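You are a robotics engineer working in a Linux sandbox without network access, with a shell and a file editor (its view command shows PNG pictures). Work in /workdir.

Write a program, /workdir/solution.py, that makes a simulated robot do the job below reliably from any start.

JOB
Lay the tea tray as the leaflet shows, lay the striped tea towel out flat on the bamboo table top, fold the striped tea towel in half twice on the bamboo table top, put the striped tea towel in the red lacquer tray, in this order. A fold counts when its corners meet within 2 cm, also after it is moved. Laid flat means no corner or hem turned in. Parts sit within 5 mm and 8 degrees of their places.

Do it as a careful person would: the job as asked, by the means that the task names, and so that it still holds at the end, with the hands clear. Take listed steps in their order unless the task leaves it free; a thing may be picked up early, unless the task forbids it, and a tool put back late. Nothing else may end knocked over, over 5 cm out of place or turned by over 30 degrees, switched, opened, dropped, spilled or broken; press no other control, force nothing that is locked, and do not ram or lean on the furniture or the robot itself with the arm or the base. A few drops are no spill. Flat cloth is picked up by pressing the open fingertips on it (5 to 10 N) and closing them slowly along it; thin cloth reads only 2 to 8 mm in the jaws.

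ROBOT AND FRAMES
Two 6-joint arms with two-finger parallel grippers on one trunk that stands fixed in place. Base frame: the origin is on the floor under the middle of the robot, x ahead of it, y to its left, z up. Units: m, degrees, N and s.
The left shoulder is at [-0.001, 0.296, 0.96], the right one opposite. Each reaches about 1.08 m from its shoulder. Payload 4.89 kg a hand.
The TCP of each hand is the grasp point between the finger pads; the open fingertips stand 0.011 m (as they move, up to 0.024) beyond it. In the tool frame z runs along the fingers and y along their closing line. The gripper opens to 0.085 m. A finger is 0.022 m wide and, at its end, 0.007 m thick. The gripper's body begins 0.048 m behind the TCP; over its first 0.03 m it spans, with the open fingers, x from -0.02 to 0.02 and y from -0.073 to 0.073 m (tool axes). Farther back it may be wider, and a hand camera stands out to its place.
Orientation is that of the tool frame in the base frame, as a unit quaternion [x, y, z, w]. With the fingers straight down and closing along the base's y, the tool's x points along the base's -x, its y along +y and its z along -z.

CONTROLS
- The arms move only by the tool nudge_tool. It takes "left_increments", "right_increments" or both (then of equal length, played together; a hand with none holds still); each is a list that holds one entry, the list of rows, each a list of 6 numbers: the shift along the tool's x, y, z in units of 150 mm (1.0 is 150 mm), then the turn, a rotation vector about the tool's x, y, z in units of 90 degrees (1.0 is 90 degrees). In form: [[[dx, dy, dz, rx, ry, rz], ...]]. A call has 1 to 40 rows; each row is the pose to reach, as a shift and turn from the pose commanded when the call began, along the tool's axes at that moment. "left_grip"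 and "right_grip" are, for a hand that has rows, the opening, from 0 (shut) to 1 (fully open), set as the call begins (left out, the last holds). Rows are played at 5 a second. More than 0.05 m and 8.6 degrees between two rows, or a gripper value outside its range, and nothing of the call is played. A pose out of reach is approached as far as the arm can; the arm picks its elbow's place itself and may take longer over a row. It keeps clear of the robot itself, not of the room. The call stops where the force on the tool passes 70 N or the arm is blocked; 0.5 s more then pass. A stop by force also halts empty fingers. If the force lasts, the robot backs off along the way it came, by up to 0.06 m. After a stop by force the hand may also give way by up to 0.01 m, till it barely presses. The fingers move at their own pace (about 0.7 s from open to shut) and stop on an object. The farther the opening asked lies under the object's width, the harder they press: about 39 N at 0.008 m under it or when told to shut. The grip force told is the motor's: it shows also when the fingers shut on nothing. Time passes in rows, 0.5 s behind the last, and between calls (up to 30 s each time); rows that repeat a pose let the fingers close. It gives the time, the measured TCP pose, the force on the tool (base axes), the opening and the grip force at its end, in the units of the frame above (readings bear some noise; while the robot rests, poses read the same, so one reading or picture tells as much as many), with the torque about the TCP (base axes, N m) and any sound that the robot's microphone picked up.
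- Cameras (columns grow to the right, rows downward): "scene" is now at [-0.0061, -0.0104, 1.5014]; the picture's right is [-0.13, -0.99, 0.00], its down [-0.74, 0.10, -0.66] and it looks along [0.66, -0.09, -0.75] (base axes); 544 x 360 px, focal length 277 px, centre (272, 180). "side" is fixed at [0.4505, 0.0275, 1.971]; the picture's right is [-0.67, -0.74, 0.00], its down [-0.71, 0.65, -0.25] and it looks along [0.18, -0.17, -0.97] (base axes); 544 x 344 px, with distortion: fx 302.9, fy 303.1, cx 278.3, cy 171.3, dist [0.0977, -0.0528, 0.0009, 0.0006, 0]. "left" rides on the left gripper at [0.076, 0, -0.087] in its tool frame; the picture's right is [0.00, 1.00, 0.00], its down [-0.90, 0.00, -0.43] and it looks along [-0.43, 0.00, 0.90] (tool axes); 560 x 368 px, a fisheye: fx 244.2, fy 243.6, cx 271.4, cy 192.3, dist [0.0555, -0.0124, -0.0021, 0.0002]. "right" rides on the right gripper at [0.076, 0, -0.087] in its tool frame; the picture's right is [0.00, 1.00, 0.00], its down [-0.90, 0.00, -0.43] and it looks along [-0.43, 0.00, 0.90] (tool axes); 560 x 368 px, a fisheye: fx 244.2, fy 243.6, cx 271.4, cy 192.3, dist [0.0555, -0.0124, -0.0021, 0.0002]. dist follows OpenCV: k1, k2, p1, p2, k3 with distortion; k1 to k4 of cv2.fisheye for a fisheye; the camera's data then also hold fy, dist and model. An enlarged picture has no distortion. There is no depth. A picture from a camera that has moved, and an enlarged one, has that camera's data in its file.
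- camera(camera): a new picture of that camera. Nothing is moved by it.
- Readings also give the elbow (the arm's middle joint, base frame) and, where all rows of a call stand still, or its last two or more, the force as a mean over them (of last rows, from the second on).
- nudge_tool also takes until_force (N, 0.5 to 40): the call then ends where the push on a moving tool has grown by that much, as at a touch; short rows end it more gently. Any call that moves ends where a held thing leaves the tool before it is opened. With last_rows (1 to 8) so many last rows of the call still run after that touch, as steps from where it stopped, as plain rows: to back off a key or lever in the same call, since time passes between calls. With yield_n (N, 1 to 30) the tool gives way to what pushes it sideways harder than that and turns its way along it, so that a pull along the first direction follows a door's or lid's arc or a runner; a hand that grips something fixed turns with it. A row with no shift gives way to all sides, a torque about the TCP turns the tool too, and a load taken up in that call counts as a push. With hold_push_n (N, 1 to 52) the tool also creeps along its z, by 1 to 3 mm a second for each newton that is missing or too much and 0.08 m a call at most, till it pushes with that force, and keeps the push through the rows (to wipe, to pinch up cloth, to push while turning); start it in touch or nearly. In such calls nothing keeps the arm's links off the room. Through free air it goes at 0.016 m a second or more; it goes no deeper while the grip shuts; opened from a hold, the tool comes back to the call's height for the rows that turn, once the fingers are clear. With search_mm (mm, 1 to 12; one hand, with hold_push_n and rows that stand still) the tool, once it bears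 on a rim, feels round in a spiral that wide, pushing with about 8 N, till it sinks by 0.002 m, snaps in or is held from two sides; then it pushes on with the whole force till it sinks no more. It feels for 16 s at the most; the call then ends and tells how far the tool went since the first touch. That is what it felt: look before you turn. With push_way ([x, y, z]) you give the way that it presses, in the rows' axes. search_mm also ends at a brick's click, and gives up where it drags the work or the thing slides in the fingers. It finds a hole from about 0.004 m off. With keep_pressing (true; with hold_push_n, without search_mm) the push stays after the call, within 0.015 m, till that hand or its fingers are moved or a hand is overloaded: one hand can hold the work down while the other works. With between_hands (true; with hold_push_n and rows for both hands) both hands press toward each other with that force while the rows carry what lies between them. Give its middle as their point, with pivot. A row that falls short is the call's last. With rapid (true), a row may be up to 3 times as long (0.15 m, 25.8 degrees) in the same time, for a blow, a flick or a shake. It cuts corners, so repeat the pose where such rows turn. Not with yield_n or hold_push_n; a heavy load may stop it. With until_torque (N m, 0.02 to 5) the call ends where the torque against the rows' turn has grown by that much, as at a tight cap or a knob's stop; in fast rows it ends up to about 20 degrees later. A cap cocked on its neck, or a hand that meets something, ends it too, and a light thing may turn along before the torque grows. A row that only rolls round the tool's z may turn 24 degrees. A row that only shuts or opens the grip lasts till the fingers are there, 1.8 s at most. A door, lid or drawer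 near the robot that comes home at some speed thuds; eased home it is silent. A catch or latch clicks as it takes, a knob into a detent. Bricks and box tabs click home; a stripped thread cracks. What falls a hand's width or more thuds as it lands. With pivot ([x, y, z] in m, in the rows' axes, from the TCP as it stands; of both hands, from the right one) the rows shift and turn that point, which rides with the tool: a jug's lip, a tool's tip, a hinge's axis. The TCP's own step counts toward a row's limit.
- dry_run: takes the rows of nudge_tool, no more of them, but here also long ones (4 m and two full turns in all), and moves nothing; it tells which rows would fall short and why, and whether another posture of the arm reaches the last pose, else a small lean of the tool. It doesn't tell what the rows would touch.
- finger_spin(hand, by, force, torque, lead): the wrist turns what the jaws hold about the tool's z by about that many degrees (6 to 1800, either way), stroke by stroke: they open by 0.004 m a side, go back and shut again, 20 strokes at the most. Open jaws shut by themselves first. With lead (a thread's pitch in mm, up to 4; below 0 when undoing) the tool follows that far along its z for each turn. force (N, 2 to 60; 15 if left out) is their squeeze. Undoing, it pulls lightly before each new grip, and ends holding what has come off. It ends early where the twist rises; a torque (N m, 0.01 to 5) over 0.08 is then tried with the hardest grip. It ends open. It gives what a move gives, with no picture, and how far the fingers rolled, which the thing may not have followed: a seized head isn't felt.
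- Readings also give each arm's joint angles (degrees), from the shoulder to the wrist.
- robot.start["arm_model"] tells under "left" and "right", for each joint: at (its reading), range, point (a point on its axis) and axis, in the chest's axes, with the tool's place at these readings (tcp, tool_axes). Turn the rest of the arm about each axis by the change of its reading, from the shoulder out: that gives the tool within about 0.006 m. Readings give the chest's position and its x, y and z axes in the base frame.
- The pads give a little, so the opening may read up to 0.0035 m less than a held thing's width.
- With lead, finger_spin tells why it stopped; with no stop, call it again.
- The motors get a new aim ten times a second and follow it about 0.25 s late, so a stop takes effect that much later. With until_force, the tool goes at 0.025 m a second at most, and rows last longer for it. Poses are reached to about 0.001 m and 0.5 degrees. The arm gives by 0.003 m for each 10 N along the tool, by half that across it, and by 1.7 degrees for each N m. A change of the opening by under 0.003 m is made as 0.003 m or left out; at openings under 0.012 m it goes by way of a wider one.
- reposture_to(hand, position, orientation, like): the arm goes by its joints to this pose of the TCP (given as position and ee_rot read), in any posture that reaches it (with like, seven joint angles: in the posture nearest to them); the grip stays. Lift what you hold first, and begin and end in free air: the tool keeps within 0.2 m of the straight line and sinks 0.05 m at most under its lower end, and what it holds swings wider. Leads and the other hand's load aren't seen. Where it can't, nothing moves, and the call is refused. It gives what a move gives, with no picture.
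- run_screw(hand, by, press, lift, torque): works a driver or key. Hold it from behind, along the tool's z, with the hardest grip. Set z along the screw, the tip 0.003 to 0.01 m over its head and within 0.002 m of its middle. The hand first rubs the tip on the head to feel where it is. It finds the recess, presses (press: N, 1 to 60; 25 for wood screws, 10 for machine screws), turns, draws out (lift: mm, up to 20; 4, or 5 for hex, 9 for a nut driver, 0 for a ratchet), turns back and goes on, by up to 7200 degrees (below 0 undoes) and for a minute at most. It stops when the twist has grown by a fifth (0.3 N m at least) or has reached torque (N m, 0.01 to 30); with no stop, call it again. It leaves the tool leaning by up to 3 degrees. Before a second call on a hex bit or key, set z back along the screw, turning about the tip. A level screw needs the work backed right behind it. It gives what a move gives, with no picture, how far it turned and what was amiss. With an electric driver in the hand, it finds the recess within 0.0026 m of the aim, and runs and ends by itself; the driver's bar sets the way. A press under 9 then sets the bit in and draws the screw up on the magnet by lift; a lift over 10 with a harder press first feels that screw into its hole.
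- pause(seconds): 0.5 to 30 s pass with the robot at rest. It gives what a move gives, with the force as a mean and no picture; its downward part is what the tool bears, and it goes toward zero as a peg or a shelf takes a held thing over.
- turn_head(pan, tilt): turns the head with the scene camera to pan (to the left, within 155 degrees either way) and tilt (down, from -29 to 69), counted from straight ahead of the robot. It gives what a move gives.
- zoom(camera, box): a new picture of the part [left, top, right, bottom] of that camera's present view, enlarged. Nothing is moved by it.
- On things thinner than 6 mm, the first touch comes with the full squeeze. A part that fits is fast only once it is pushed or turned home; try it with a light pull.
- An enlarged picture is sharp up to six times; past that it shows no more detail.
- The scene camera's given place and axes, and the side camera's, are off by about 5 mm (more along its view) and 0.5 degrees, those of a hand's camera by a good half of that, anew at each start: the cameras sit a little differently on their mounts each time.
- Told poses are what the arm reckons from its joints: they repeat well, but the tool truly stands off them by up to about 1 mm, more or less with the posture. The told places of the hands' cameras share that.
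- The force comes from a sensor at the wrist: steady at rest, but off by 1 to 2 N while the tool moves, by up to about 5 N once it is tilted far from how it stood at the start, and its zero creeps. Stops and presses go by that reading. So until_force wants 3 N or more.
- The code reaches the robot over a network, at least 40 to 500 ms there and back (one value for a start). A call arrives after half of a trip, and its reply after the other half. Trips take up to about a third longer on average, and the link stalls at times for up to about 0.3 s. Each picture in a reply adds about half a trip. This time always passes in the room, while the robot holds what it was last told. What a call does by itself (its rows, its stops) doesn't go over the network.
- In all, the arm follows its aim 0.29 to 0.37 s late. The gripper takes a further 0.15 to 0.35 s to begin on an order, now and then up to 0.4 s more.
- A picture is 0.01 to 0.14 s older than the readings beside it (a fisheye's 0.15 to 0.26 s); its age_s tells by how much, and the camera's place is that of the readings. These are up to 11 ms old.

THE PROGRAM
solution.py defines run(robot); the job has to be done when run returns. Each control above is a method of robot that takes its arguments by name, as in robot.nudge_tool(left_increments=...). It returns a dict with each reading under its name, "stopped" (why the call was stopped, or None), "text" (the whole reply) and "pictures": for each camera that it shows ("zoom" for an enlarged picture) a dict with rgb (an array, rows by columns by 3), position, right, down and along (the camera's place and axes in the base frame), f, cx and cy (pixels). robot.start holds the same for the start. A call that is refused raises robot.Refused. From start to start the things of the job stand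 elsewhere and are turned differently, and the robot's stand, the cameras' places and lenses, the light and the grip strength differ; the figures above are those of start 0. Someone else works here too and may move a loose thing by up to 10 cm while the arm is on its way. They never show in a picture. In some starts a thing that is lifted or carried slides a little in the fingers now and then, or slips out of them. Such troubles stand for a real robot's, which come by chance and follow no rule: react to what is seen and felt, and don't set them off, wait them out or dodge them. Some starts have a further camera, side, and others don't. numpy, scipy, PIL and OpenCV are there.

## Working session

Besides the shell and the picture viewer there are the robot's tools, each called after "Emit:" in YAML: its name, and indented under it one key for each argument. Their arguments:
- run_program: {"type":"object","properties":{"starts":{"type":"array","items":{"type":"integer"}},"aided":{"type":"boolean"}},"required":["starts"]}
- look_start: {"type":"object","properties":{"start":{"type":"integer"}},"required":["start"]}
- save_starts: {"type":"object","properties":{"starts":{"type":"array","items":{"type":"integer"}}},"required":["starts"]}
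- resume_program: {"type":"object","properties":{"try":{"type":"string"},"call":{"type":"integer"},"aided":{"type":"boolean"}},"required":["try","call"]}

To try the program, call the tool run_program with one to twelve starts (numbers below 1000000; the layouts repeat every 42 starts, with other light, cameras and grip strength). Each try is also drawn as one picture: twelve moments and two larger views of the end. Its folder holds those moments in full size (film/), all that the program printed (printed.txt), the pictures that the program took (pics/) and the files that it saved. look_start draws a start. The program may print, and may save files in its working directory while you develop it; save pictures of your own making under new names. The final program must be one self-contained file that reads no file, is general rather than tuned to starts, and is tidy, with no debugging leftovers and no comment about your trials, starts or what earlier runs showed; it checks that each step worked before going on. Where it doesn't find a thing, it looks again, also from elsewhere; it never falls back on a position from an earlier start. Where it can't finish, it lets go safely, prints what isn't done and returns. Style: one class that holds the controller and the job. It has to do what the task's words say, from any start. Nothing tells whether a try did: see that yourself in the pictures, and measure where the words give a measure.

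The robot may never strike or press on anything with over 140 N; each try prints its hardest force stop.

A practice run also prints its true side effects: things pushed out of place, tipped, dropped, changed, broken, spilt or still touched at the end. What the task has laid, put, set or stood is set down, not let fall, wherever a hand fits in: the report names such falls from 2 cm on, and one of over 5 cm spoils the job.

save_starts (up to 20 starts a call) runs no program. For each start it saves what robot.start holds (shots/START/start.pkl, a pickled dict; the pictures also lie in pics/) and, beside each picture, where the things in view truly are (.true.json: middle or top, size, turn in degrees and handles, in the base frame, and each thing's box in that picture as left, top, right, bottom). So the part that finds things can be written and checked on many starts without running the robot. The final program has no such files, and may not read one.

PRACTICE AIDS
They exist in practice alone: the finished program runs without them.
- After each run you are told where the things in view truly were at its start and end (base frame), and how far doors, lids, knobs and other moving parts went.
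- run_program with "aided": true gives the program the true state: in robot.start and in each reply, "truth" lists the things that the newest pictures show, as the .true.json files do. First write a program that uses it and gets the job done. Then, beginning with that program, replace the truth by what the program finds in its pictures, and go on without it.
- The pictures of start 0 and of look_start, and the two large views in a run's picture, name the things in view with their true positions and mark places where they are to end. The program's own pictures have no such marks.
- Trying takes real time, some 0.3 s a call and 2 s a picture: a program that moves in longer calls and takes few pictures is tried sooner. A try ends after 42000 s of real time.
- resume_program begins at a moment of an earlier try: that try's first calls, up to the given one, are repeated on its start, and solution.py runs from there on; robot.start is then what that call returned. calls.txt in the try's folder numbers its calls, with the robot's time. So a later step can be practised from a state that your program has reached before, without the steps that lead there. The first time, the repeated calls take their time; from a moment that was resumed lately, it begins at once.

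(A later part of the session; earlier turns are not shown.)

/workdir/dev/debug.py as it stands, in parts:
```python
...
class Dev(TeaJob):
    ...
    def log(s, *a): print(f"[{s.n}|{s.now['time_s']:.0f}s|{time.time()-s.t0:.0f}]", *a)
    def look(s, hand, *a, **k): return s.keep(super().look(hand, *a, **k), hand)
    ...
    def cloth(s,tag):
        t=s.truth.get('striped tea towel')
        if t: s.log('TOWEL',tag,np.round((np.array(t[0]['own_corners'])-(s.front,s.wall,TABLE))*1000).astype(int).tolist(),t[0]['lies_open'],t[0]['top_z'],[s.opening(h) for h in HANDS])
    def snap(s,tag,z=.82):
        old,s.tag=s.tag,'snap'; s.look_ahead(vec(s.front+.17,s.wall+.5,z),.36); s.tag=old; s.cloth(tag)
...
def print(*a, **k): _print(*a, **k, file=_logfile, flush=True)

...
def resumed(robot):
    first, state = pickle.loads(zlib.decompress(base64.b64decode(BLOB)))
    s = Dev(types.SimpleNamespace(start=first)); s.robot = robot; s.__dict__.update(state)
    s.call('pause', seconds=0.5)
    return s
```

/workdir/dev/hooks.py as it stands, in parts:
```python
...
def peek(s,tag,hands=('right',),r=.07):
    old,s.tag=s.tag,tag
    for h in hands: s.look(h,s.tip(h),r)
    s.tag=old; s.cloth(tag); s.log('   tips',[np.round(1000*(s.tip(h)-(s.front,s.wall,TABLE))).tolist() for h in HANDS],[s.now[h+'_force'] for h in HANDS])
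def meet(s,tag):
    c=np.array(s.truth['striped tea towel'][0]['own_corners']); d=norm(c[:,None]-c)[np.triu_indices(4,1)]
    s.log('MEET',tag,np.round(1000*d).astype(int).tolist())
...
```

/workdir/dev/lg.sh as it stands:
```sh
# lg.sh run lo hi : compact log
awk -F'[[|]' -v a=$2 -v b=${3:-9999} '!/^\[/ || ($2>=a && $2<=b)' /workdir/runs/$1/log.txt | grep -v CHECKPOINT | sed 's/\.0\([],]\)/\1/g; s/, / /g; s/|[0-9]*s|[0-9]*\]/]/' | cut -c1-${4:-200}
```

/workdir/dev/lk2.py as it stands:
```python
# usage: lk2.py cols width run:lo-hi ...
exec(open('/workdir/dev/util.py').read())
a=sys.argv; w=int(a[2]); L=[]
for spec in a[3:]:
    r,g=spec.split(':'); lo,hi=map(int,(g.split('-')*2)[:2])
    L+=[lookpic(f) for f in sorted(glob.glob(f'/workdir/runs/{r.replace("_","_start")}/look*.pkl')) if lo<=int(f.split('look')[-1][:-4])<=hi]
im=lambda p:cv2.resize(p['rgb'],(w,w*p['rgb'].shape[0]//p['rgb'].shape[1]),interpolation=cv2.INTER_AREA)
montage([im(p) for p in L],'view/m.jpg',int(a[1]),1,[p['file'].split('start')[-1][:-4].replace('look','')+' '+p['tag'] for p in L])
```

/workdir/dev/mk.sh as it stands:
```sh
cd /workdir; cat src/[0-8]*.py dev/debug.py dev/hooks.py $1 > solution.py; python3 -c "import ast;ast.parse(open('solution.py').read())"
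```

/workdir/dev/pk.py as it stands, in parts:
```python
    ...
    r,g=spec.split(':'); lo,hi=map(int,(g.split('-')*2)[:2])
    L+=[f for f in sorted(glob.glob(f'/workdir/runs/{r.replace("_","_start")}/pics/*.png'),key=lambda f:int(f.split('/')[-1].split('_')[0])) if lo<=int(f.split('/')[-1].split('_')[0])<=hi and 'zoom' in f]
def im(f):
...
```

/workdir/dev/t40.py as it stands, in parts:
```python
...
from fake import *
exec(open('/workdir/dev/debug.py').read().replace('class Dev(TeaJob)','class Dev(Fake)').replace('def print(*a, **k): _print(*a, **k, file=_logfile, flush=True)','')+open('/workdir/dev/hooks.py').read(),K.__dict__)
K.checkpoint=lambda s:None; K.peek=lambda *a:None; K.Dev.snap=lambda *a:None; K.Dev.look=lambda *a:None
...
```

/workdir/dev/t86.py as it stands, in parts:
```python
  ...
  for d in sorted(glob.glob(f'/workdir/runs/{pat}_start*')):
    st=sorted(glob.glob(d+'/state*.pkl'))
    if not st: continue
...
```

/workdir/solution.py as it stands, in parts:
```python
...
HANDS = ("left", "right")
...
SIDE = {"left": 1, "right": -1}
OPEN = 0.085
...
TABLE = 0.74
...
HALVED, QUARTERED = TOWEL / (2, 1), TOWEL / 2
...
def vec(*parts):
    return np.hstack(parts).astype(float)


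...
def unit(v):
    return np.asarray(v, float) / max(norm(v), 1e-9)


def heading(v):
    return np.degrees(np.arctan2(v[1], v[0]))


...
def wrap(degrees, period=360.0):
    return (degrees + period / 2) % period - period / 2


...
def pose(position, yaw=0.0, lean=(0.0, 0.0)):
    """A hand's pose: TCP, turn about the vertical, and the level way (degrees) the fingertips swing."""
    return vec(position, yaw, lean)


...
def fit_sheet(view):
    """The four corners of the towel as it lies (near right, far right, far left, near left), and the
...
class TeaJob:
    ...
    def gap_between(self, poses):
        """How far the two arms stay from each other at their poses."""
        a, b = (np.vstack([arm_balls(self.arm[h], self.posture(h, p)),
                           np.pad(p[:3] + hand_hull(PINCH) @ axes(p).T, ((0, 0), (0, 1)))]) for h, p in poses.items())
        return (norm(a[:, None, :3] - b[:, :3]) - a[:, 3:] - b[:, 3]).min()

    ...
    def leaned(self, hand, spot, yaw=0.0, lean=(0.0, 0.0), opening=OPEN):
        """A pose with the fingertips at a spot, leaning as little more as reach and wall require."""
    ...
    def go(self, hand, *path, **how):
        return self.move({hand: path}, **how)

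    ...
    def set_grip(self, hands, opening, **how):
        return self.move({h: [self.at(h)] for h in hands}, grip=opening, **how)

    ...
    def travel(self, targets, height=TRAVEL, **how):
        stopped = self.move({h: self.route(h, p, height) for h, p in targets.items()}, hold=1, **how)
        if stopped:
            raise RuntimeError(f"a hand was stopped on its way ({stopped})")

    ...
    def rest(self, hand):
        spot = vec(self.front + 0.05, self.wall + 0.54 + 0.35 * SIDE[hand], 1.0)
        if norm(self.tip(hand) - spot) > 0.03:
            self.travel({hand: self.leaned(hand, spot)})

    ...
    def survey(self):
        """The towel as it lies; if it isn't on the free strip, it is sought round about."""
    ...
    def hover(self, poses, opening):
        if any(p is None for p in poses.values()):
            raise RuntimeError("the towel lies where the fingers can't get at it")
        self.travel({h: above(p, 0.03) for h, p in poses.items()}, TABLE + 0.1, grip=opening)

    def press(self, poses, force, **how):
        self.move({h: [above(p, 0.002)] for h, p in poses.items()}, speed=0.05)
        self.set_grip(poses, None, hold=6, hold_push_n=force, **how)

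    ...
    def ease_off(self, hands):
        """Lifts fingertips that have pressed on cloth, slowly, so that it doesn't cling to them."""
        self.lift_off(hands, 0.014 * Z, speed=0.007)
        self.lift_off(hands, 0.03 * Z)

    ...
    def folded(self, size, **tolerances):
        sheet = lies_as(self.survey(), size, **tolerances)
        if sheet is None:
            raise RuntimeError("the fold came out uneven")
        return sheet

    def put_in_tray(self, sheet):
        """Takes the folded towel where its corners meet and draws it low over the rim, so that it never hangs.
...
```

View /workdir/view/m.jpg

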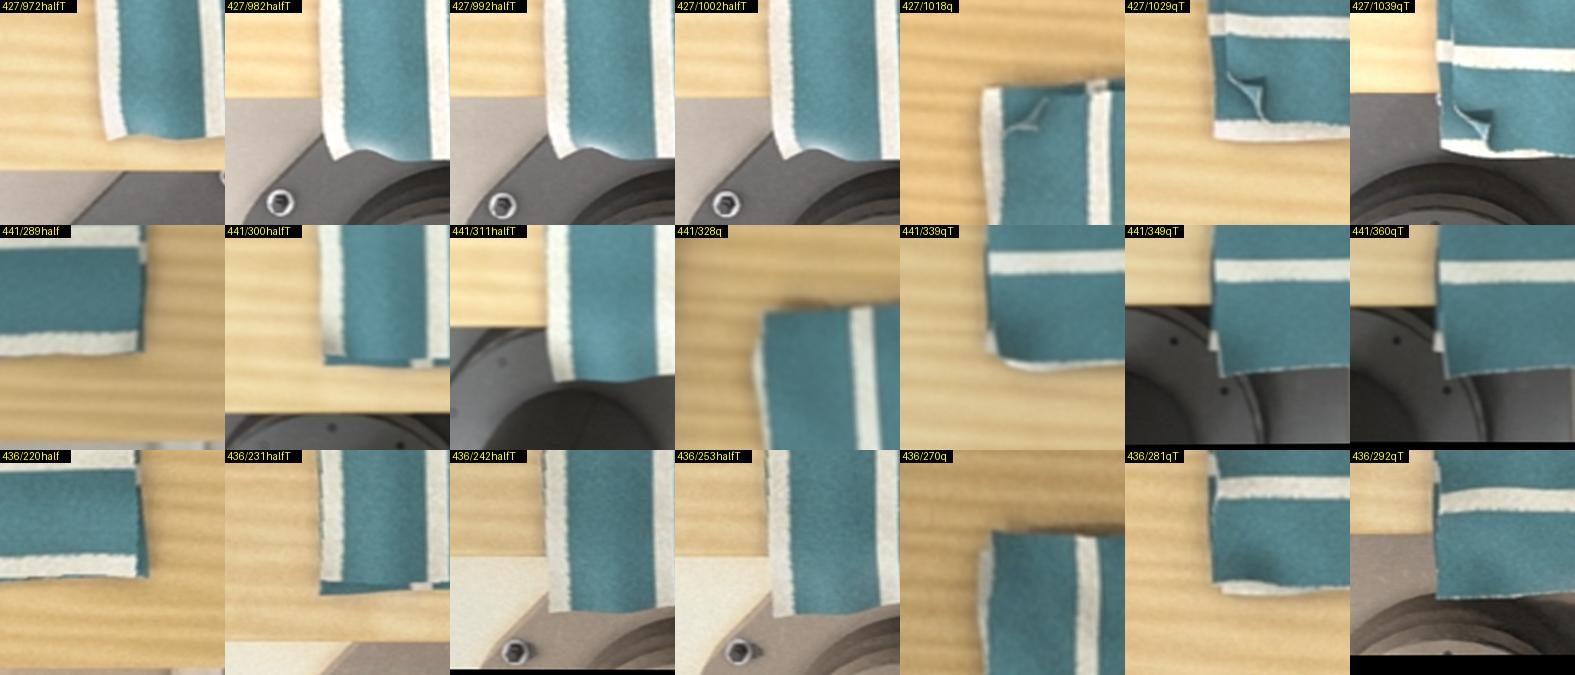

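```bash
cd /workdir; python3 dev/t75.py 059 065 066 2>&1 | cut -c1-220; cat dev/blob.py; cat dev/e27.py; cat dev/hooks.py | head -90; ls runs/069_start405/state* runs/067_start319/state* runs/066_start253/state* runs/068_start344/state*
```

```text
059_136 own 0 z [11 1 1 1] gap 2 3 6 4 | h [4 -5 2] [-4 -13 1] | q15 [[6 2 0] [1 0 2] [-2 2 7] [-4 -4 10]] | E13 [[3 -3 0] [2 0 2] [-1 1 2] [-5 3 8]] REJ
059_141 own 3 z [10 1 1 2] gap 3 4 2 3 | h [2 7 0] [-1 6 2] | q22 [[-6 1 0] [1 0 1] [-2 2 13] [8 -3 17]] | E13 [[-7 0 0] [0 -2 0] [3 2 3] [5 2 4]] 
059_145 own 1 z [1 1 3 4] gap 5 4 3 3 | h [-4 17 0] [0 5 3] | q14 [[-8 1 1] [6 2 0] [-2 0 4] [4 -4 7]] | E14 [[-7 -1 0] [5 1 1] [1 1 3] [2 -2 11]] 
059_199 own 2 z [10 1 1 11] gap 3 0 3 2 | h [0 -4 2] [1 -6 3] | q17 [[2 3 0] [-1 3 2] [1 -1 11] [-2 -4 15]] | E21 [[2 0 0] [-1 3 2] [4 0 10] [-6 -2 19]] 
059_61 own 0 z [7 1 1 1] gap 1 2 2 4 | h [-1 -5 4] [0 -6 3] | q11 [[0 2 0] [-4 2 4] [6 -2 3] [-1 -2 5]] | E16 [[-1 0 0] [-6 2 3] [9 -2 2] [-1 0 4]] 
059_84 own 2 z [8 8 7 8] gap 1 4 4 0 | h [5 -7 11] [4 -5 6] | q25 [[8 1 0] [2 -1 11] [-4 1 9] [-6 -2 20]] | E19 [[5 -2 0] [2 0 3] [1 2 4] [-9 1 13]] 
065_100 own 0 z [6 9 1 1] gap 1 3 5 3 | h [4 -7 12] [3 -5 0] | q15 [[6 2 0] [0 -2 9] [-2 1 10] [-3 -1 11]] | E17 [[4 -2 0] [2 -1 10] [0 1 12] [-6 1 13]] 
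065_103 own 0 z [5 5 1 1] gap 1 3 6 2 | h [1 -9 8] [2 -7 1] | q19 [[8 0 0] [2 0 5] [-2 0 6] [-8 -1 9]] | E18 [[6 -2 0] [4 -1 7] [1 1 7] [-10 2 8]] 
065_107 own 0 z [3 5 4 1] gap 1 2 4 0 | h [1 -10 7] [2 -9 3] | q14 [[7 -2 0] [-2 -4 5] [-4 4 6] [-2 2 7]] | E15 [[5 -6 0] [-3 -3 3] [-3 6 2] [1 3 2]] REJ
065_107 own 0 z [1 16 3 1] gap 2 5 2 1 | h [7 -6 17] [0 -2 2] | q10 [[2 0 0] [0 0 6] [0 2 8] [-3 -2 9]] | E13 [[0 -6 0] [2 0 4] [4 4 6] [-6 3 8]] 
065_111 own 0 z [13 8 2 1] gap 1 4 5 2 | h [4 -10 10] [2 -8 2] | q21 [[10 1 0] [2 -2 8] [-3 2 8] [-8 0 10]] | E21 [[7 -4 0] [2 -2 7] [0 2 7] [-10 4 9]] 
065_112 own 0 z [16 9 4 1] gap 1 5 4 2 | h [4 -8 11] [1 -3 4] | q12 [[5 1 0] [0 0 6] [-2 1 7] [-3 -2 8]] | E13 [[4 -4 0] [1 0 5] [1 2 7] [-5 2 8]] 
065_86 own 1 z [9 1 15 1] gap 1 3 2 5 | h [0 7 0] [8 9 11] | q13 [[-5 0 0] [2 0 0] [-1 1 2] [4 0 10]] | E18 [[-7 -3 0] [2 -2 0] [2 0 1] [3 4 13]] REJ
065_87 own 0 z [6 5 3 1] gap 1 3 3 1 | h [0 -10 7] [1 -9 2] | q13 [[3 2 0] [-7 3 7] [5 -2 4] [-2 -3 7]] | E14 [[0 -2 0] [-6 2 4] [8 0 3] [-3 -2 6]] 
065_88 own 3 z [5 2 1 1] gap 1 6 3 1 | h [3 4 2] [1 8 0] | q7 [[-2 0 0] [2 -2 1] [-2 4 3] [2 0 4]] | E8 [[-3 -3 0] [3 -2 1] [1 2 2] [-1 4 3]] 
065_91 own 3 z [13 5 1 1] gap 3 4 4 1 | h [1 4 7] [0 5 2] | q11 [[-2 1 0] [2 0 5] [0 1 6] [0 -2 10]] | E25 [[-4 -7 0] [4 2 21] [1 2 22] [-2 2 23]] 
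065_93 own 1 z [2 5 7 8] gap 2 5 1 0 | h [3 5 4] [0 4 11] | q23 [[-7 7 0] [-3 5 5] [3 -6 1] [7 -7 12]] | E18 [[-9 5 0] [0 6 4] [4 -6 1] [4 -4 9]] 
065_95 own 1 z [7 1 11 1] gap 1 4 1 5 | h [4 2 1] [0 4 11] | q11 [[0 -1 0] [4 -3 0] [-2 4 0] [-2 0 9]] | E15 [[-1 -2 0] [6 -2 1] [0 4 1] [-4 2 11]] 
065_96 own 1 z [1 1 6 8] gap 3 3 2 1 | h [4 7 -2] [1 7 2] | q8 [[-1 1 0] [5 -1 0] [-3 0 2] [0 -1 6]] | E12 [[-1 -1 0] [6 0 2] [-2 1 3] [-2 1 11]] 
066_253 own 1 z [1 1 9 8] gap 4 3 4 2 | h [2 2 0] [3 6 10] | q24 [[-8 6 4] [-5 9 7] [7 -7 0] [7 -8 16]] | E22 [[-8 1 2] [-6 10 4] [8 -7 0] [6 -3 13]] 
066_258 own 0 z [12 9 1 1] gap 1 3 5 2 | h [3 -8 11] [4 -5 0] | q20 [[8 -2 0] [6 -4 8] [-4 4 6] [-10 2 8]] | E24 [[9 -4 0] [5 -4 9] [-2 4 9] [-12 4 9]] REJ
066_260 own 0 z [3 9 1 1] gap 2 4 2 2 | h [0 -15 9] [3 -7 0] | q17 [[6 4 0] [-8 4 9] [5 -4 8] [-2 -4 10]] | E15 [[4 0 0] [-6 3 9] [6 -3 8] [-4 -1 9]] 
066_266 own 0 z [4 14 1 1] gap 1 6 4 4 | h [9 -10 16] [2 -4 0] | q15 [[3 4 0] [-3 -1 10] [1 0 13] [0 -3 13]] | E13 [[2 -2 0] [-1 -2 9] [2 2 11] [-2 0 12]] 
066_267 own 0 z [8 14 1 1] gap 3 7 5 9 | h [10 -11 17] [-8 -18 5] | q29 [[10 6 0] [4 0 10] [0 4 20] [-14 -10 7]] | E25 [[8 -2 0] [4 -2 12] [4 5 19] [-16 -2 7]] 
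066_269 own 1 z [8 1 5 16] gap 4 5 1 1 | h [2 9 -2] [2 6 11] | q19 [[-4 1 0] [3 0 0] [-2 3 3] [4 -4 16]] | E16 [[-3 0 0] [4 -1 2] [1 1 3] [-1 -1 16]] 
066_270 own 0 z [4 16 1 1] gap 3 7 3 1 | h [7 -10 16] [1 -1 1] | q16 [[5 -2 0] [0 -4 10] [-3 5 11] [-3 2 13]] | E16 [[5 -3 0] [2 -4 9] [-2 4 9] [-5 4 10]] 
066_272 own 0 z [1 1 1 1] gap 3 2 5 3 | h [0 -3 2] [3 -6 0] | q7 [[2 1 0] [0 1 2] [-2 1 3] [-1 -3 5]] | E7 [[0 -4 0] [0 0 2] [1 2 3] [-2 1 5]] 
066_273 own 3 z [4 6 2 1] gap 1 3 4 2 | h [3 -2 4] [3 0 3] | q10 [[2 -1 0] [0 -2 3] [0 0 6] [-4 3 7]] | E16 [[0 -4 0] [3 -2 3] [2 0 7] [-5 8 9]] 
066_274 own 0 z [9 5 3 1] gap 1 2 3 1 | h [1 -4 9] [1 -8 2] | q10 [[0 2 0] [-4 3 7] [4 -2 4] [-2 -4 7]] | E13 [[0 0 0] [-4 4 5] [7 -2 3] [-4 0 7]] 
# usage: blob.py start (statefile | python dict)
import sys,pickle,base64,zlib,numpy as np
st=pickle.load(open(f'/workdir/shots/{sys.argv[1]}/start.pkl','rb'))
for p in st['pictures'].values(): p['rgb']=p['rgb']*0
state=pickle.load(open(sys.argv[2],'rb')) if sys.argv[2].endswith('.pkl') else eval(sys.argv[2])
open('/workdir/solution.py','a').write('\nBLOB=%r\n'%base64.b64encode(zlib.compress(pickle.dumps((st,state)))).decode())
def run(robot):
    global S
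    s=S=resumed(robot)
    def first(sheet,size,sense,side):
        del s.turn_to_edge
        sheet=s.folded(size,slack=.04,blunt=.04)
        sheet[[0,3]]=sheet[[1,2]]+np.array([[.292],[.304]])*unit(sheet[0]+sheet[3]-sheet[1]-sheet[2]); return sheet
    global checkpoint
    checkpoint=lambda *a:None
    s.turn_to_edge=first
    def carry(paths,speed,**k):
        fine={h:[q for a,b in zip([s.at(h)]+p,p) for q in ((a+b)/2,b)] for h,p in paths.items()}
        for i in range(len(fine['left'])):
            s.move({h:[p[i]] for h,p in fine.items()},speed,hold=2)
            s.tag='step'; s.look_ahead((s.tip('left')+s.tip('right'))/2-.02*Z,.13)
            s.log('step',i,np.round(1000*(s.tip('left')-s.tip('right'))),s.now['left_force'],s.now['right_force'])
    s.carry=carry
    try: s.second_fold(None); meet(s,'end')
    except Exception: print(traceback.format_exc())
V={}; LIMIT=4800
trace('lower_part','take_part','set_part_down','locate','inspect_tray','hang_taut','take_ends','lay_doubled','take_short_edge','take_edge','draw_over_edge','lay_flat','stroke_out','take_outermost','put_leaflet_back','put_towel_down','put_in_tray','settle_in_tray','find_red_tray','lay_tea_tray')
_brief=brief
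def brief(v): return 'view' if isinstance(v,dict) and 'towel' in v else _brief(v)
def carry(s,*a,**k):
    try: TeaJob.carry(s,*a,**k)
    finally: s.snap('carry')
def pinch(s,p,*a,**k):
    n=s.n
    try: TeaJob.pinch(s,p,*a,**k)
    finally: s.log('pinch',brief(p),'retry' if s.n-n>5+5*k.get('layered',0) else '',[s.opening(h) for h in p])
    if 'layered' in k or 'force' in k: peek(s,'pinched',list(p),.06)
def slip_off(s,hands,by):
    peek(s,'laid',hands,.09); TeaJob.slip_off(s,hands,by)
def survey(s,*a):
    old,s.tag=s.tag,'survey'; v=TeaJob.survey(s,*a); s.tag=old; return v
Dev.carry=carry; Dev.pinch=pinch; Dev.survey=survey; Dev.slip_off=slip_off; _lies=lies_as
def lies_as(view,size,*tol,**k):
    r=fit_sheet(view); ok=_lies(view,size,*tol,**k); S.cloth('check%d'%round(np.log2(TOWEL.prod()/size.prod())))
    S.log('SHEET',ok is not None,r and (np.round(1000*norm(r[0]-np.roll(r[0],-1,0))).tolist(),brief(r[1]),np.round(1000*norm(outline(view)[0]-r[0][:,None]).min(1)).tolist()),'area %.3f'%(view['towel'].sum()*VIEW_STEP**2/size.prod())); checkpoint(S)
    if time.time()-S.t0>LIMIT and size.prod()>.1: raise KeyError('time')
    return ok
def peek(s,tag,hands=('right',),r=.07):
    old,s.tag=s.tag,tag
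    for h in hands: s.look(h,s.tip(h),r)
    s.tag=old; s.cloth(tag); s.log('   tips',[np.round(1000*(s.tip(h)-(s.front,s.wall,TABLE))).tolist() for h in HANDS],[s.now[h+'_force'] for h in HANDS])
def meet(s,tag):
    c=np.array(s.truth['striped tea towel'][0]['own_corners']); d=norm(c[:,None]-c)[np.triu_indices(4,1)]
    s.log('MEET',tag,np.round(1000*d).astype(int).tolist())
def scoop(s,c,w):
    try: return TeaJob.scoop(s,c,w)
    finally: peek(s,'faces',list(c),.06)
Dev.scoop=scoop
runs/066_start253/state097.pkl
runs/066_start253/state112.pkl
runs/066_start253/state127.pkl
runs/066_start253/state142.pkl
runs/066_start253/state157.pkl
runs/066_start253/state180.pkl
runs/066_start253/state199.pkl
runs/066_start253/state214.pkl
runs/066_start253/state237.pkl
runs/066_start253/state248.pkl
runs/066_start253/state263.pkl
runs/066_start253/state273.pkl
runs/066_start253/state283.pkl
runs/066_start253/state300.pkl
runs/066_start253/state312.pkl
runs/066_start253/state322.pkl
runs/066_start253/state343.pkl
runs/067_start319/state093.pkl
runs/067_start319/state109.pkl
runs/067_start319/state125.pkl
runs/067_start319/state141.pkl
runs/067_start319/state157.pkl
runs/067_start319/state181.pkl
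runs/067_start319/state197.pkl
runs/067_start319/state207.pkl
runs/067_start319/state217.pkl
runs/067_start319/state234.pkl
runs/067_start319/state246.pkl
runs/067_start319/state256.pkl
runs/067_start319/state277.pkl
runs/068_start344/state097.pkl
runs/068_start344/state113.pkl
runs/068_start344/state129.pkl
runs/068_start344/state145.pkl
runs/068_start344/state161.pkl
runs/068_start344/state185.pkl
runs/068_start344/state204.pkl
runs/068_start344/state220.pkl
runs/068_start344/state244.pkl
runs/068_start344/state255.pkl
runs/068_start344/state271.pkl
runs/068_start344/state281.pkl
runs/068_start344/state291.pkl
runs/068_start344/state301.pkl
runs/068_start344/state311.pkl
runs/068_start344/state330.pkl
runs/068_start344/state334.pkl
runs/068_start344/state348.pkl
runs/068_start344/state362.pkl
runs/068_start344/state378.pkl
runs/068_start344/state394.pkl
runs/068_start344/state410.pkl
runs/069_start405/state112.pkl
runs/069_start405/state128.pkl
runs/069_start405/state144.pkl
runs/069_start405/state168.pkl
runs/069_start405/state179.pkl
runs/069_start405/state195.pkl
runs/069_start405/state205.pkl
runs/069_start405/state215.pkl
runs/069_start405/state225.pkl
runs/069_start405/state244.pkl
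runs/069_start405/state248.pkl
runs/069_start405/state276.pkl
runs/069_start405/state290.pkl
runs/069_start405/state318.pkl
runs/069_start405/state332.pkl
runs/069_start405/state348.pkl
runs/069_start405/state364.pkl
runs/069_start405/state388.pkl
```

```bash
cd /workdir; grep zoom runs/070_start441/calls.txt | tail -14 | tr '\n' ';'; echo; grep zoom runs/070_start436/calls.txt | tail -10 | tr '\n' ';'; echo; grep -n "def resumed" -A16 dev/debug.py; grep -n "def checkpoint" -A8 dev/debug.py; grep -n "def look_ahead" -A10 dev/debug.py;  grep -n "def cloth" -A10 dev/debug.py; python3 -c "
import pickle;print(pickle.load(open('runs/069_start405/state244.pkl','rb')))"; ls shots | tr '\n' ' '
```

```text
201 496.6 s zoom;221 552.1 s zoom;232 578.3 s zoom;244 618.9 s zoom;254 645.6 s zoom;264 669.3 s zoom;280 712.8 s zoom;290 739.1 s zoom;300 764.8 s zoom;310 787.6 s zoom;312 789.9 s zoom;328 830.7 s zoom;332 837.2 s zoom;334 840.6 s zoom;
191 510.0 s zoom;201 535.3 s zoom;211 559.6 s zoom;227 604.9 s zoom;237 633.4 s zoom;247 660.3 s zoom;249 663.1 s zoom;265 707.1 s zoom;269 714.7 s zoom;271 718.7 s zoom;
87:def resumed(robot):
88-    first, state = pickle.loads(zlib.decompress(base64.b64decode(BLOB)))
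89-    s = Dev(types.SimpleNamespace(start=first)); s.robot = robot; s.__dict__.update(state)
90-    s.call('pause', seconds=0.5)
91-    return s
84:def checkpoint(s, name=''):
85-    d = {k: v for k, v in s.__dict__.items() if k not in ('robot', 'first', 'now', 't0')}
86-    pickle.dump(d, open(f'state{s.n:03d}.pkl', 'wb')); s.log('CHECKPOINT', s.n, name)
87-def resumed(robot):
88-    first, state = pickle.loads(zlib.decompress(base64.b64decode(BLOB)))
89-    s = Dev(types.SimpleNamespace(start=first)); s.robot = robot; s.__dict__.update(state)
90-    s.call('pause', seconds=0.5)
91-    return s
21:    def look_ahead(self, at, radius):
22-        """An enlarged picture of a spot from the head's camera."""
23-        wide = self.first["pictures"]["scene"]
24-        size = np.array(wide["rgb"].shape[1::-1])
25-        half = wide["f"] * radius / norm(at - wide["position"])
26-        middle = np.clip(project(wide, at), half, size - half)
27-        pic = self.call("zoom", camera="scene", box=[int(v) for v in vec(middle - half, middle + half)])["pictures"]["zoom"]
28-        ahead = [b for h in HANDS for b in self.arm_blocks(h) if ((b - pic["position"]) @ pic["along"]).min() > 0.02]
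29-        pic["mask"] = unhidden(pic, ahead)
30-        pic["tone"] = (pic["rgb"].astype(np.float32) + 1) / wood_colour(pic["rgb"], pic["mask"])
31-        return self.keep(pic,'scene')
43:    def cloth(s,tag):
44-        t=s.truth.get('striped tea towel')
45-        if t: s.log('TOWEL',tag,np.round((np.array(t[0]['own_corners'])-(s.front,s.wall,TABLE))*1000).astype(int).tolist(),t[0]['lies_open'],t[0]['top_z'],[s.opening(h) for h in HANDS])
46-    def snap(s,tag,z=.82):
47-        old,s.tag=s.tag,'snap'; s.look_ahead(vec(s.front+.17,s.wall+.5,z),.36); s.tag=old; s.cloth(tag)
48-    def keep(s, pic, hand):
49-        d = {k: v for k, v in pic.items() if k not in ('tone','rgb','mask')}
50-        d.update(png=cv2.imencode('.png',np.dstack([pic['rgb'],pic['mask']]))[1], truth=dict(s.truth), hand=hand, tag=s.tag, now={k:v for k,v in s.now.items() if k not in('pictures','truth')})
51-        pickle.dump(d, open(f'look{s.n:03d}.pkl', 'wb'))
52-        return pic
53-
{'n': 244, 'truth': {'towel tray': [{'name': 'towel tray', 'top': [0.666, 0.101, 0.744], 'size': [0.207, 0.237], 'yaw': -99.0}], 'clay teapot': [{'name': 'clay teapot', 'centre': [0.736, -0.596, 0.785], 'size': [0.12, 0.066, 0.055], 'yaw': -90.0, 'tilt': 0, 'foot_top_z': [0.758, 0.813]}], 'red lacquer tray': [{'name': 'red lacquer tray', 'centre': [0.666, 0.101, 0.749], 'size': [0.215, 0.245, 0.018], 'yaw': -99.0, 'tilt': 0, 'foot_top_z': [0.74, 0.758]}], 'striped tea towel': [{'name': 'striped tea towel', 'centre': [0.639, -0.167, 0.745], 'corners': [[0.561, -0.088, 0.754], [0.577, -0.265, 0.741], [0.709, -0.261, 0.741], [0.696, -0.069, 0.745]], 'top_z': 0.764, 'own_corners': [[0.705, -0.085, 0.741], [0.698, -0.082, 0.741], [0.697, -0.085, 0.762], [0.696, -0.069, 0.745]], 'lies_open': 0.26}], 'small tea cup': [{'name':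 'small tea cup', 'centre': [0.7, -0.519, 0.774], 'size': [0.05, 0.049, 0.033], 'yaw': 99.0, 'tilt': 0, 'foot_top_z': [0.758, 0.791]}, {'name': 'small tea cup', 'centre': [0.701, -0.456, 0.774], 'size': [0.05, 0.049, 0.033], 'yaw': 129.0, 'tilt': 0, 'foot_top_z': [0.758, 0.791]}, {'name': 'small tea cup', 'centre': [0.76, -0.489, 0.774], 'size': [0.05, 0.049, 0.033], 'yaw': 80.0, 'tilt': 0, 'foot_top_z': [0.758, 0.791]}], 'bamboo table top': [{'name': 'bamboo table top', 'top': [0.784, -0.22, 0.74], 'size': [0.93, 0.69], 'yaw': -90.0}], 'teapot lid': [{'name': 'teapot lid', 'centre': [0.736, -0.597, 0.82], 'size': [0.049, 0.049, 0.028], 'yaw': -160.0, 'tilt': 0, 'foot_top_z': [0.806, 0.834]}], 'tea tray': [{'name': 'tea tray', 'centre': [0.734, -0.535, 0.751], 'size': [0.225, 0.14, 0.023], 'yaw': -90.0, 'tilt': 0, 'foot_top_z': [0.74, 0.763]}], 'leaflet': [{'name': 'leaflet', 'centre': [1.009, -0.407, 0.873], 'size': [0.42, 0.193, 0.265], 'yaw': -89.0, 'tilt': 0, 'foot_top_z': [0.74, 1.005]}]}, 'tag': '', 'arm': {'left': {'keep': [0, 1, 3, 4, 5, 6], 'at': array([32.58, 26.4 , 72.47, 98.88, 89.99, 32.61]), 'range': array([[-170.,  170.],
       [ -95.,  112.],
       [   2.,  164.],
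       [ -66.,  273.],
       [-170.,  170.],
       [-175.,  175.]]), 'point': array([[ 0.0598,  0.4201,  0.9597],
       [-0.0145,  0.3038,  0.9597],
       [ 0.2153,  0.3125,  1.3404],
       [ 0.5416,  0.1039,  1.28  ],
       [ 0.4732, -0.0031,  1.28  ],
       [ 0.5575, -0.057 ,  1.18  ]]), 'axis': [array([ 0.,  0., -1.]), array([0.53839519, 0.84269248, 0.        ]), array([0.53839519, 0.84269248, 0.        ]), array([-0.53839519, -0.84269248,  0.        ]), array([ 8.42692475e-01, -5.38395192e-01,  9.99991070e-05]), array([0.00000000e+00, 1.99999996e-04, 9.99999980e-01])], 'tcp': array([ 0.5575, -0.057 ,  1.0379]), 'axes': array([[-1.e+00, -5.e-04,  0.e+00],
       [-5.e-04,  1.e+00, -2.e-04],
       [ 0.e+00, -2.e-04, -1.e+00]])}, 'right': {'keep': [0, 1, 3, 4, 5, 6], 'at': array([-33.4 , -33.86, 134.85, 101.09,  90.11, -33.49]), 'range': array([[-170.,  170.],
       [ -95.,  112.],
       [   2.,  164.],
       [ -66.,  273.],
       [-170.,  170.],
       [-175.,  175.]]), 'point': array([[ 0.0598, -0.4199,  0.9597],
       [ 0.1358, -0.3047,  0.9597],
       [-0.134 , -0.2837,  1.3126],
       [ 0.1872, -0.4956,  1.2379],
       [ 0.2572, -0.3895,  1.2379],
       [ 0.3407, -0.4448,  1.1381]]), 'axis': [array([0., 0., 1.]), array([0.55051616, 0.83482451, 0.        ]), array([0.55051616, 0.83482451, 0.        ]), array([-0.55051616, -0.83482451,  0.        ]), array([-0.8348233 ,  0.55051537, -0.00170005]), array([ 2.99998973e-04, -2.59999110e-03, -9.99996575e-01])], 'tcp': array([ 0.3407, -0.4452,  0.996 ]), 'axes': array([[-1.0e+00, -1.6e-03,  3.0e-04],
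       [-1.6e-03,  1.0e+00, -2.6e-03],
       [-3.0e-04, -2.6e-03, -1.0e+00]])}}, 'mount': {'left': array([0., 0., 0., 0., 0., 0.]), 'right': array([ 0.00150092,  0.00466991, -0.00157416,  0.0012273 ,  0.00279835,
        0.00107045])}, 'wall': np.float64(-0.6890000000000001), 'front': np.float64(0.43300000000000005), 'back': np.float64(0.8852418025679228), 'tray': array([ 0.7352418 , -0.53709693, 90.19149851]), 'seated': {0: array([ 0.73783064, -0.59919662,  0.758     ]), 1: array([ 0.73783064, -0.59919662,  0.806     ]), 2: array([ 0.76103318, -0.48918007,  0.758     ]), 3: array([ 0.70076527, -0.52000947,  0.758     ]), 4: array([ 0.70156122, -0.45641237,  0.758     ])}, 'red_tray': (array([0.6677624 , 0.09925063]), -8.447517395019531), 'lane': np.float64(-0.22483784280461602)}
0 1 10 100 101 102 103 104 105 106 107 108 109 11 110 111 112 113 114 115 12 126 127 128 129 13 130 131 132 133 134 135 136 137 138 139 14 140 141 142 143 144 145 146 147 148 149 15 150 151 152 153 154 155 156 157 16 168 169 17 170 171 172 173 174 175 176 177 178 179 18 180 181 182 183 184 185 186 187 188 189 19 190 191 192 193 194 195 196 197 198 199 2 20 21 210 211 212 22 23 24 25 26 27 28 29 3 30 31 4 5 6 61 7 8 84 85 86 87 88 89 9 90 91 92 93 94 95 96 97 98 99 
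```

Emit:
save_starts:
  starts: [441,436,405,344,319]

```text
shots/441: start.pkl, pics/000_scene.true.json, pics/000_right.true.json, pics/000_left.true.json, pics/000_side.true.json
shots/436: start.pkl, pics/000_scene.true.json, pics/000_right.true.json, pics/000_left.true.json, pics/000_side.true.json
shots/405: start.pkl, pics/000_scene.true.json, pics/000_right.true.json, pics/000_left.true.json, pics/000_side.true.json
shots/344: start.pkl, pics/000_scene.true.json, pics/000_right.true.json, pics/000_left.true.json, pics/000_side.true.json
shots/319: start.pkl, pics/000_scene.true.json, pics/000_right.true.json, pics/000_left.true.json, pics/000_side.true.json
```

```bash
cd /workdir; cat > dev/blobs.py <<'E'
# usage: blobs.py RUN_START:call ...   appends BLOBS keyed by robot time; unaided runs get a state made from the truth
import sys,pickle,base64,zlib,glob,json,os,numpy as np
out={}
for spec in sys.argv[1:]:
    r,n=spec.split(':'); k=r.split('_')[1]; d='/workdir/runs/'+r.replace('_','_start')
    st=pickle.load(open(f'/workdir/shots/{k}/start.pkl','rb'))
    for p in st['pictures'].values(): p['rgb']=p['rgb']*0
    t=[float(l.split()[1]) for l in open(d+'/calls.txt') if l.split()[0]==n][0]
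    fs=[f for f in sorted(glob.glob(d+'/state*.pkl')) if int(f[-7:-4])<=int(n)]
    if fs: state=pickle.load(open(fs[-1],'rb')); state['n']=int(n)
    else:
        T={t['name']:t for f in glob.glob(f'/workdir/shots/{k}/pics/*.true.json') for t in json.load(open(f))['things']}
        top=T['bamboo table top']['top']; red=T['red lacquer tray']; front,wall=top[0]-.349,top[1]-.468
        tray=np.array([top[0]-.05,top[1]-.315,90.]); turn=red['yaw']+90
        state=dict(n=int(n),front=front,wall=wall,back=tray[0]+.15,tray=tray,red_tray=(np.array(red['centre'][:2]),turn),
                   lane=(tray[1]+.1125+red['centre'][1]-abs(np.sin(np.radians(turn)))*.1225-np.cos(np.radians(turn))*.1075)/2)
        print(state)
    out[t]=base64.b64encode(zlib.compress(pickle.dumps((st,state)))).decode()
open('/workdir/solution.py','a').write('\nBLOBS=%r\n'%out)
E
python3 - <<'E'
s=open('/workdir/dev/debug.py').read()
s=s.replace("    first, state = pickle.loads(zlib.decompress(base64.b64decode(BLOB)))","    blob = BLOBS[min(BLOBS, key=lambda t: abs(t - robot.start['time_s']))] if 'BLOBS' in globals() else BLOB\n    first, state = pickle.loads(zlib.decompress(base64.b64decode(blob)))")
open('/workdir/dev/debug.py','w').write(s)
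E
cat > dev/e29.py <<'E'
def side(s,spot,tag):
    old,s.tag=s.tag,tag
    s.rest('right')
    s.travel({'left':s.leaned('left',vec(spot[0]+.0,spot[1]-.02,TABLE+.04),0,(25,0))},TABLE+.09,grip=OPEN)
    s.look('left',vec(spot,TABLE+.008),.045); s.tag=old; s.cloth(tag)
def smooth(s,sheet):
    k=2; hand,other=HANDS
    outward = unit(unit(sheet[k] - sheet[k - 1]) + unit(sheet[k] - sheet[k - 3]))
    corner = s.leaned(hand, vec(sheet[k], TABLE + 0.008), wrap(heading(outward) + 90, 180), opening=0)
    start, end = (corner - pose(vec(inside * outward, 0)) for inside in (0.052, 0.006))
    pin = s.leaned(other, vec(sheet[k - 2] + 0.04 * outward, TABLE + 0.005), -60 * SIDE[other], 15*outward, opening=0)
    s.log('gap',s.gap_between({hand:start,other:pin}))
    s.hover({hand: start, other: pin}, 0)
    s.press({other: pin}, 7, keep_pressing=True)
    s.go(hand, start, speed=0.04, hold=2); peek(s,'start',[hand],.06)
    s.go(hand, end, speed=0.02, hold=1); peek(s,'end',[hand],.06)
    s.set_grip([hand], None, hold=6, hold_push_n=6); peek(s,'pressed',[hand],.06)
    s.ease_off(HANDS); s.snap('off')
def run(robot):
    global S, checkpoint
    s=S=resumed(robot); checkpoint=lambda *a:None
    try:
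        sheet=fit_sheet(s.survey())[0]; s.cloth('before'); meet(s,'before'); side(s,sheet[2],'before')
        smooth(s,sheet); meet(s,'after'); side(s,sheet[2],'after')
        sheet=s.folded(QUARTERED[::-1]); s.put_in_tray(sheet); meet(s,'end')
    except Exception: print(traceback.format_exc())
E
sh dev/mk.sh dev/e29.py; python3 dev/blobs.py 070_441:280 069_405:244 068_344:330 070_436:227; grep -n "^244\|^330" runs/069_start405/calls.txt runs/068_start344/calls.txt
```

```text
{'n': 280, 'front': 0.3350000000000001, 'wall': -0.6880000000000001, 'back': np.float64(0.784), 'tray': array([ 0.634, -0.535, 90.   ]), 'red_tray': (array([0.555, 0.069]), -8.0), 'lane': np.float64(-0.23850126112866343)}
{'n': 227, 'front': 0.43500000000000005, 'wall': -0.5880000000000001, 'back': np.float64(0.884), 'tray': array([ 0.734, -0.435, 90.   ]), 'red_tray': (array([0.66 , 0.197]), 2.0), 'lane': np.float64(-0.11860485112530458)}
runs/069_start405/calls.txt:244:244 541.1 s zoom
runs/069_start405/calls.txt:330:330 759.6 s nudge_tool
runs/068_start344/calls.txt:244:244 587.9 s zoom
runs/068_start344/calls.txt:330:330 802.4 s zoom
```

Emit:
resume_program:
  try: "070_start441"
  call: 280
  aided: true

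```text
start 441: the program ran to its end; ended at 850 s after 65 calls; force stops 0; side effects: none; picture: runs/072_start441/film.png
truly, at the start (base frame, m): clay teapot middle [0.506, -0.584, 0.767], turned -85.0 degrees; teapot lid middle [0.388, -0.628, 0.754], turned -165.0 degrees; small tea cup middle [0.395, -0.541, 0.756], turned -163.0 degrees; small tea cup middle [0.419, -0.425, 0.756], turned 107.0 degrees; small tea cup middle [0.521, -0.302, 0.756], turned -112.0 degrees; striped tea towel middle [0.554, -0.164, 0.76], its own corners [[0.585, -0.063, 0.741], [0.518, -0.161, 0.741], [0.548, -0.278, 0.741], [0.66, -0.086, 0.741]], 23% lying open; bamboo table top top [0.684, -0.22, 0.74], turned -90.0 degrees; towel tray top [0.555, 0.069, 0.744], turned -98.0 degrees; red lacquer tray middle [0.555, 0.069, 0.749], turned -98.0 degrees; tea tray middle [0.634, -0.535, 0.751], turned -90.0 degrees
truly, at the end (base frame, m): clay teapot middle [0.634, -0.595, 0.785], turned -91.0 degrees; teapot lid middle [0.634, -0.595, 0.82], turned -167.0 degrees; small tea cup middle [0.661, -0.489, 0.774], turned -168.0 degrees; small tea cup middle [0.6, -0.519, 0.774], turned 107.0 degrees; small tea cup middle [0.6, -0.456, 0.774], turned -98.0 degrees; striped tea towel middle [0.561, 0.074, 0.749], its own corners [[0.646, 0.142, 0.747], [0.638, 0.143, 0.746], [0.635, 0.143, 0.77], [0.64, 0.148, 0.746]], 27% lying open; bamboo table top top [0.684, -0.22, 0.74], turned -90.0 degrees; towel tray top [0.555, 0.069, 0.744], turned -98.0 degrees; red lacquer tray middle [0.555, 0.069, 0.749], turned -98.0 degrees
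```

Emit:
resume_program:
  try: "069_start405"
  call: 244
  aided: true

```text
start 405: the program ran to its end; ended at 584 s after 24 calls; force stops 0; side effects: none; picture: runs/073_start405/film.png
truly, at the start (base frame, m): clay teapot middle [0.587, -0.589, 0.767], turned -121.0 degrees; teapot lid middle [0.465, -0.662, 0.754], turned -166.0 degrees; small tea cup middle [0.48, -0.55, 0.756], turned 99.0 degrees; small tea cup middle [0.543, -0.259, 0.756], turned 128.0 degrees; small tea cup middle [0.591, -0.427, 0.756], turned 79.0 degrees; striped tea towel middle [0.683, -0.184, 0.76], its own corners [[0.679, -0.062, 0.741], [0.641, -0.175, 0.741], [0.681, -0.297, 0.741], [0.739, -0.103, 0.761]], 25% lying open; bamboo table top top [0.784, -0.22, 0.74], turned -90.0 degrees; towel tray top [0.666, 0.101, 0.744], turned -99.0 degrees; red lacquer tray middle [0.666, 0.101, 0.749], turned -99.0 degrees
truly, at the end (base frame, m): clay teapot middle [0.736, -0.596, 0.785], turned -90.0 degrees; teapot lid middle [0.736, -0.597, 0.82], turned -160.0 degrees; small tea cup middle [0.7, -0.519, 0.774], turned 99.0 degrees; small tea cup middle [0.701, -0.456, 0.774], turned 129.0 degrees; small tea cup middle [0.76, -0.489, 0.774], turned 80.0 degrees; striped tea towel middle [0.639, -0.167, 0.745], its own corners [[0.705, -0.085, 0.741], [0.698, -0.082, 0.741], [0.705, -0.077, 0.75], [0.696, -0.069, 0.741]], 26% lying open; bamboo table top top [0.784, -0.22, 0.74], turned -90.0 degrees; towel tray top [0.666, 0.101, 0.744], turned -99.0 degrees; red lacquer tray middle [0.666, 0.101, 0.749], turned -99.0 degrees
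```

```bash
cd /workdir; for r in 072_start441 073_start405; do echo == $r; sh dev/lg.sh $r 0 999 170 | grep -v "^ *push" | grep "TOWEL\|MEET\|gap\|SHEET\|tips\|Error\|STOP"; done; python3 dev/lk2.py 4 400 072_441:280-320 073_405:244-300
```

```text
== 072_start441
[283] TOWEL before [[275 586 4] [269 587 4] [270 584 23] [265 590 3]] 0.26 0.763 [0.0195 0.0853]
[283] MEET before [6 20 11 19 5 21]
[286] TOWEL before [[275 586 4] [269 587 4] [270 584 23] [265 590 3]] 0.26 0.763 [0.0849 0.0853]
[286] gap 0.05752098397023831
[291] TOWEL start [[275 586 4] [269 587 4] [270 585 23] [265 590 3]] 0.26 0.763 [0 0]
[291]    tips [[239 552 8] [167 433 5]] [[0.3 1.3 0.5] [-0.9 0.4 7.1]]
[293] TOWEL end [[275 586 1] [269 588 1] [273 590 7] [266 592 1]] 0.26 0.758 [0 0]
[293]    tips [[269 587 8] [167 433 5]] [[0.4 0.6 0.1] [-1 0.5 8.5]]
[295] TOWEL pressed [[275 586 1] [269 588 0] [273 589 2] [266 592 1]] 0.26 0.759 [0 0]
[295]    tips [[269 587 3] [166 433 5]] [[0.2 2.2 5.5] [-0.4 0.7 6]]
[298] TOWEL off [[275 586 3] [269 588 3] [270 586 21] [265 591 3]] 0.26 0.761 [0 0]
[298] MEET after [6 19 11 18 5 19]
[301] TOWEL after [[275 586 3] [269 588 3] [270 586 21] [265 591 3]] 0.26 0.761 [0.0853 0]
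[304] TOWEL check2 [[275 586 3] [269 588 3] [270 586 21] [265 591 3]] 0.26 0.761 [0.0853 0.0849]
[304] SHEET True ([149 183 150 181] 0.0018 [3 6 3 3]) area 1.048
[314] TOWEL check2 [[85 523 3] [83 518 2] [85 516 22] [80 515 2]] 0.25 0.762 [0.0853 0.0849]
[314] SHEET True ([180 149 183 152] 0.0025 [3 2 5 6]) area 1.046
[324] TOWEL check2 [[-19 527 -2] [-21 520 -2] [-23 520 16] [-24 518 -3]] 0.27 0.757 [0.0853 0.0849]
[324] SHEET True ([181 149 181 153] 0.0012 [4 2 5 4]) area 1.050
[336] TOWEL faces [[-10 519 26] [-11 515 23] [-15 517 33] [-18 513 30]] 0.25 0.773 [0.0043 0.0849]
[336]    tips [[-5 503 7] [49 190 259]] [[0.1 -2.3 1.9] [0.2 0.3 -0.9]]
[339] TOWEL carry [[296 820 35] [293 821 32] [294 827 42] [291 829 39]] 0.26 0.782 [0.0043 0.0849]
[340] TOWEL laid [[296 820 35] [293 821 32] [293 826 42] [291 829 39]] 0.26 0.782 [0.0043 0.0849]
[340]    tips [[280 817 16] [49 190 259]] [[-1.8 -0.5 2.4] [0.4 0.3 -1]]
[345] TOWEL check2 [[311 830 7] [303 831 6] [300 831 30] [305 836 6]] 0.27 0.77 [0.0223 0.0849]
[345] SHEET True ([149 186 150 179] 0.0014 [3 8 5 3]) area 1.048
[345] MEET end [8 26 9 24 5 25]
== 073_start405
[247] TOWEL before [[272 604 1] [265 607 1] [264 604 22] [263 620 5]] 0.26 0.764 [0.0205 0.0851]
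[247] MEET before [8 22 19 21 14 23]
[250] TOWEL before [[272 604 1] [265 607 1] [264 604 22] [263 620 5]] 0.26 0.764 [0.0851 0.0851]
[250] gap 0.0575992484628589
[255] TOWEL start [[272 604 1] [265 607 1] [265 604 21] [263 620 5]] 0.26 0.764 [0 0]
[255]    tips [[239 579 8] [170 457 4]] [[0.3 0.2 0] [-0.2 -0.4 7.2]]
[257] TOWEL end [[272 604 1] [265 607 1] [272 611 7] [263 620 1]] 0.26 0.764 [0 0]
[257]    tips [[268 615 8] [170 457 4]] [[0.3 0.1 -0.1] [0 -0.2 7.2]]
[259] TOWEL pressed [[272 604 1] [265 607 0] [272 611 0] [263 621 0]] 0.26 0.763 [0 0]
[259]    tips [[268 615 2] [170 458 4]] [[-0.7 0.3 6.1] [0.1 -0.2 6.9]]
[262] TOWEL off [[272 604 1] [265 607 1] [272 612 10] [263 620 1]] 0.26 0.763 [0 0]
[262] MEET after [8 12 18 12 13 15]
[265] TOWEL after [[272 604 1] [265 607 1] [272 612 10] [263 620 1]] 0.26 0.763 [0.0851 0]
[268] TOWEL check2 [[272 604 1] [265 607 1] [272 612 10] [263 620 1]] 0.26 0.763 [0.0851 0.0848]
[268] SHEET False ([148 191 149 178] 0.0035 [2 15 6 2]) area 1.049
    raise RuntimeError("the fold came out uneven")
RuntimeError: the fold came out uneven
```

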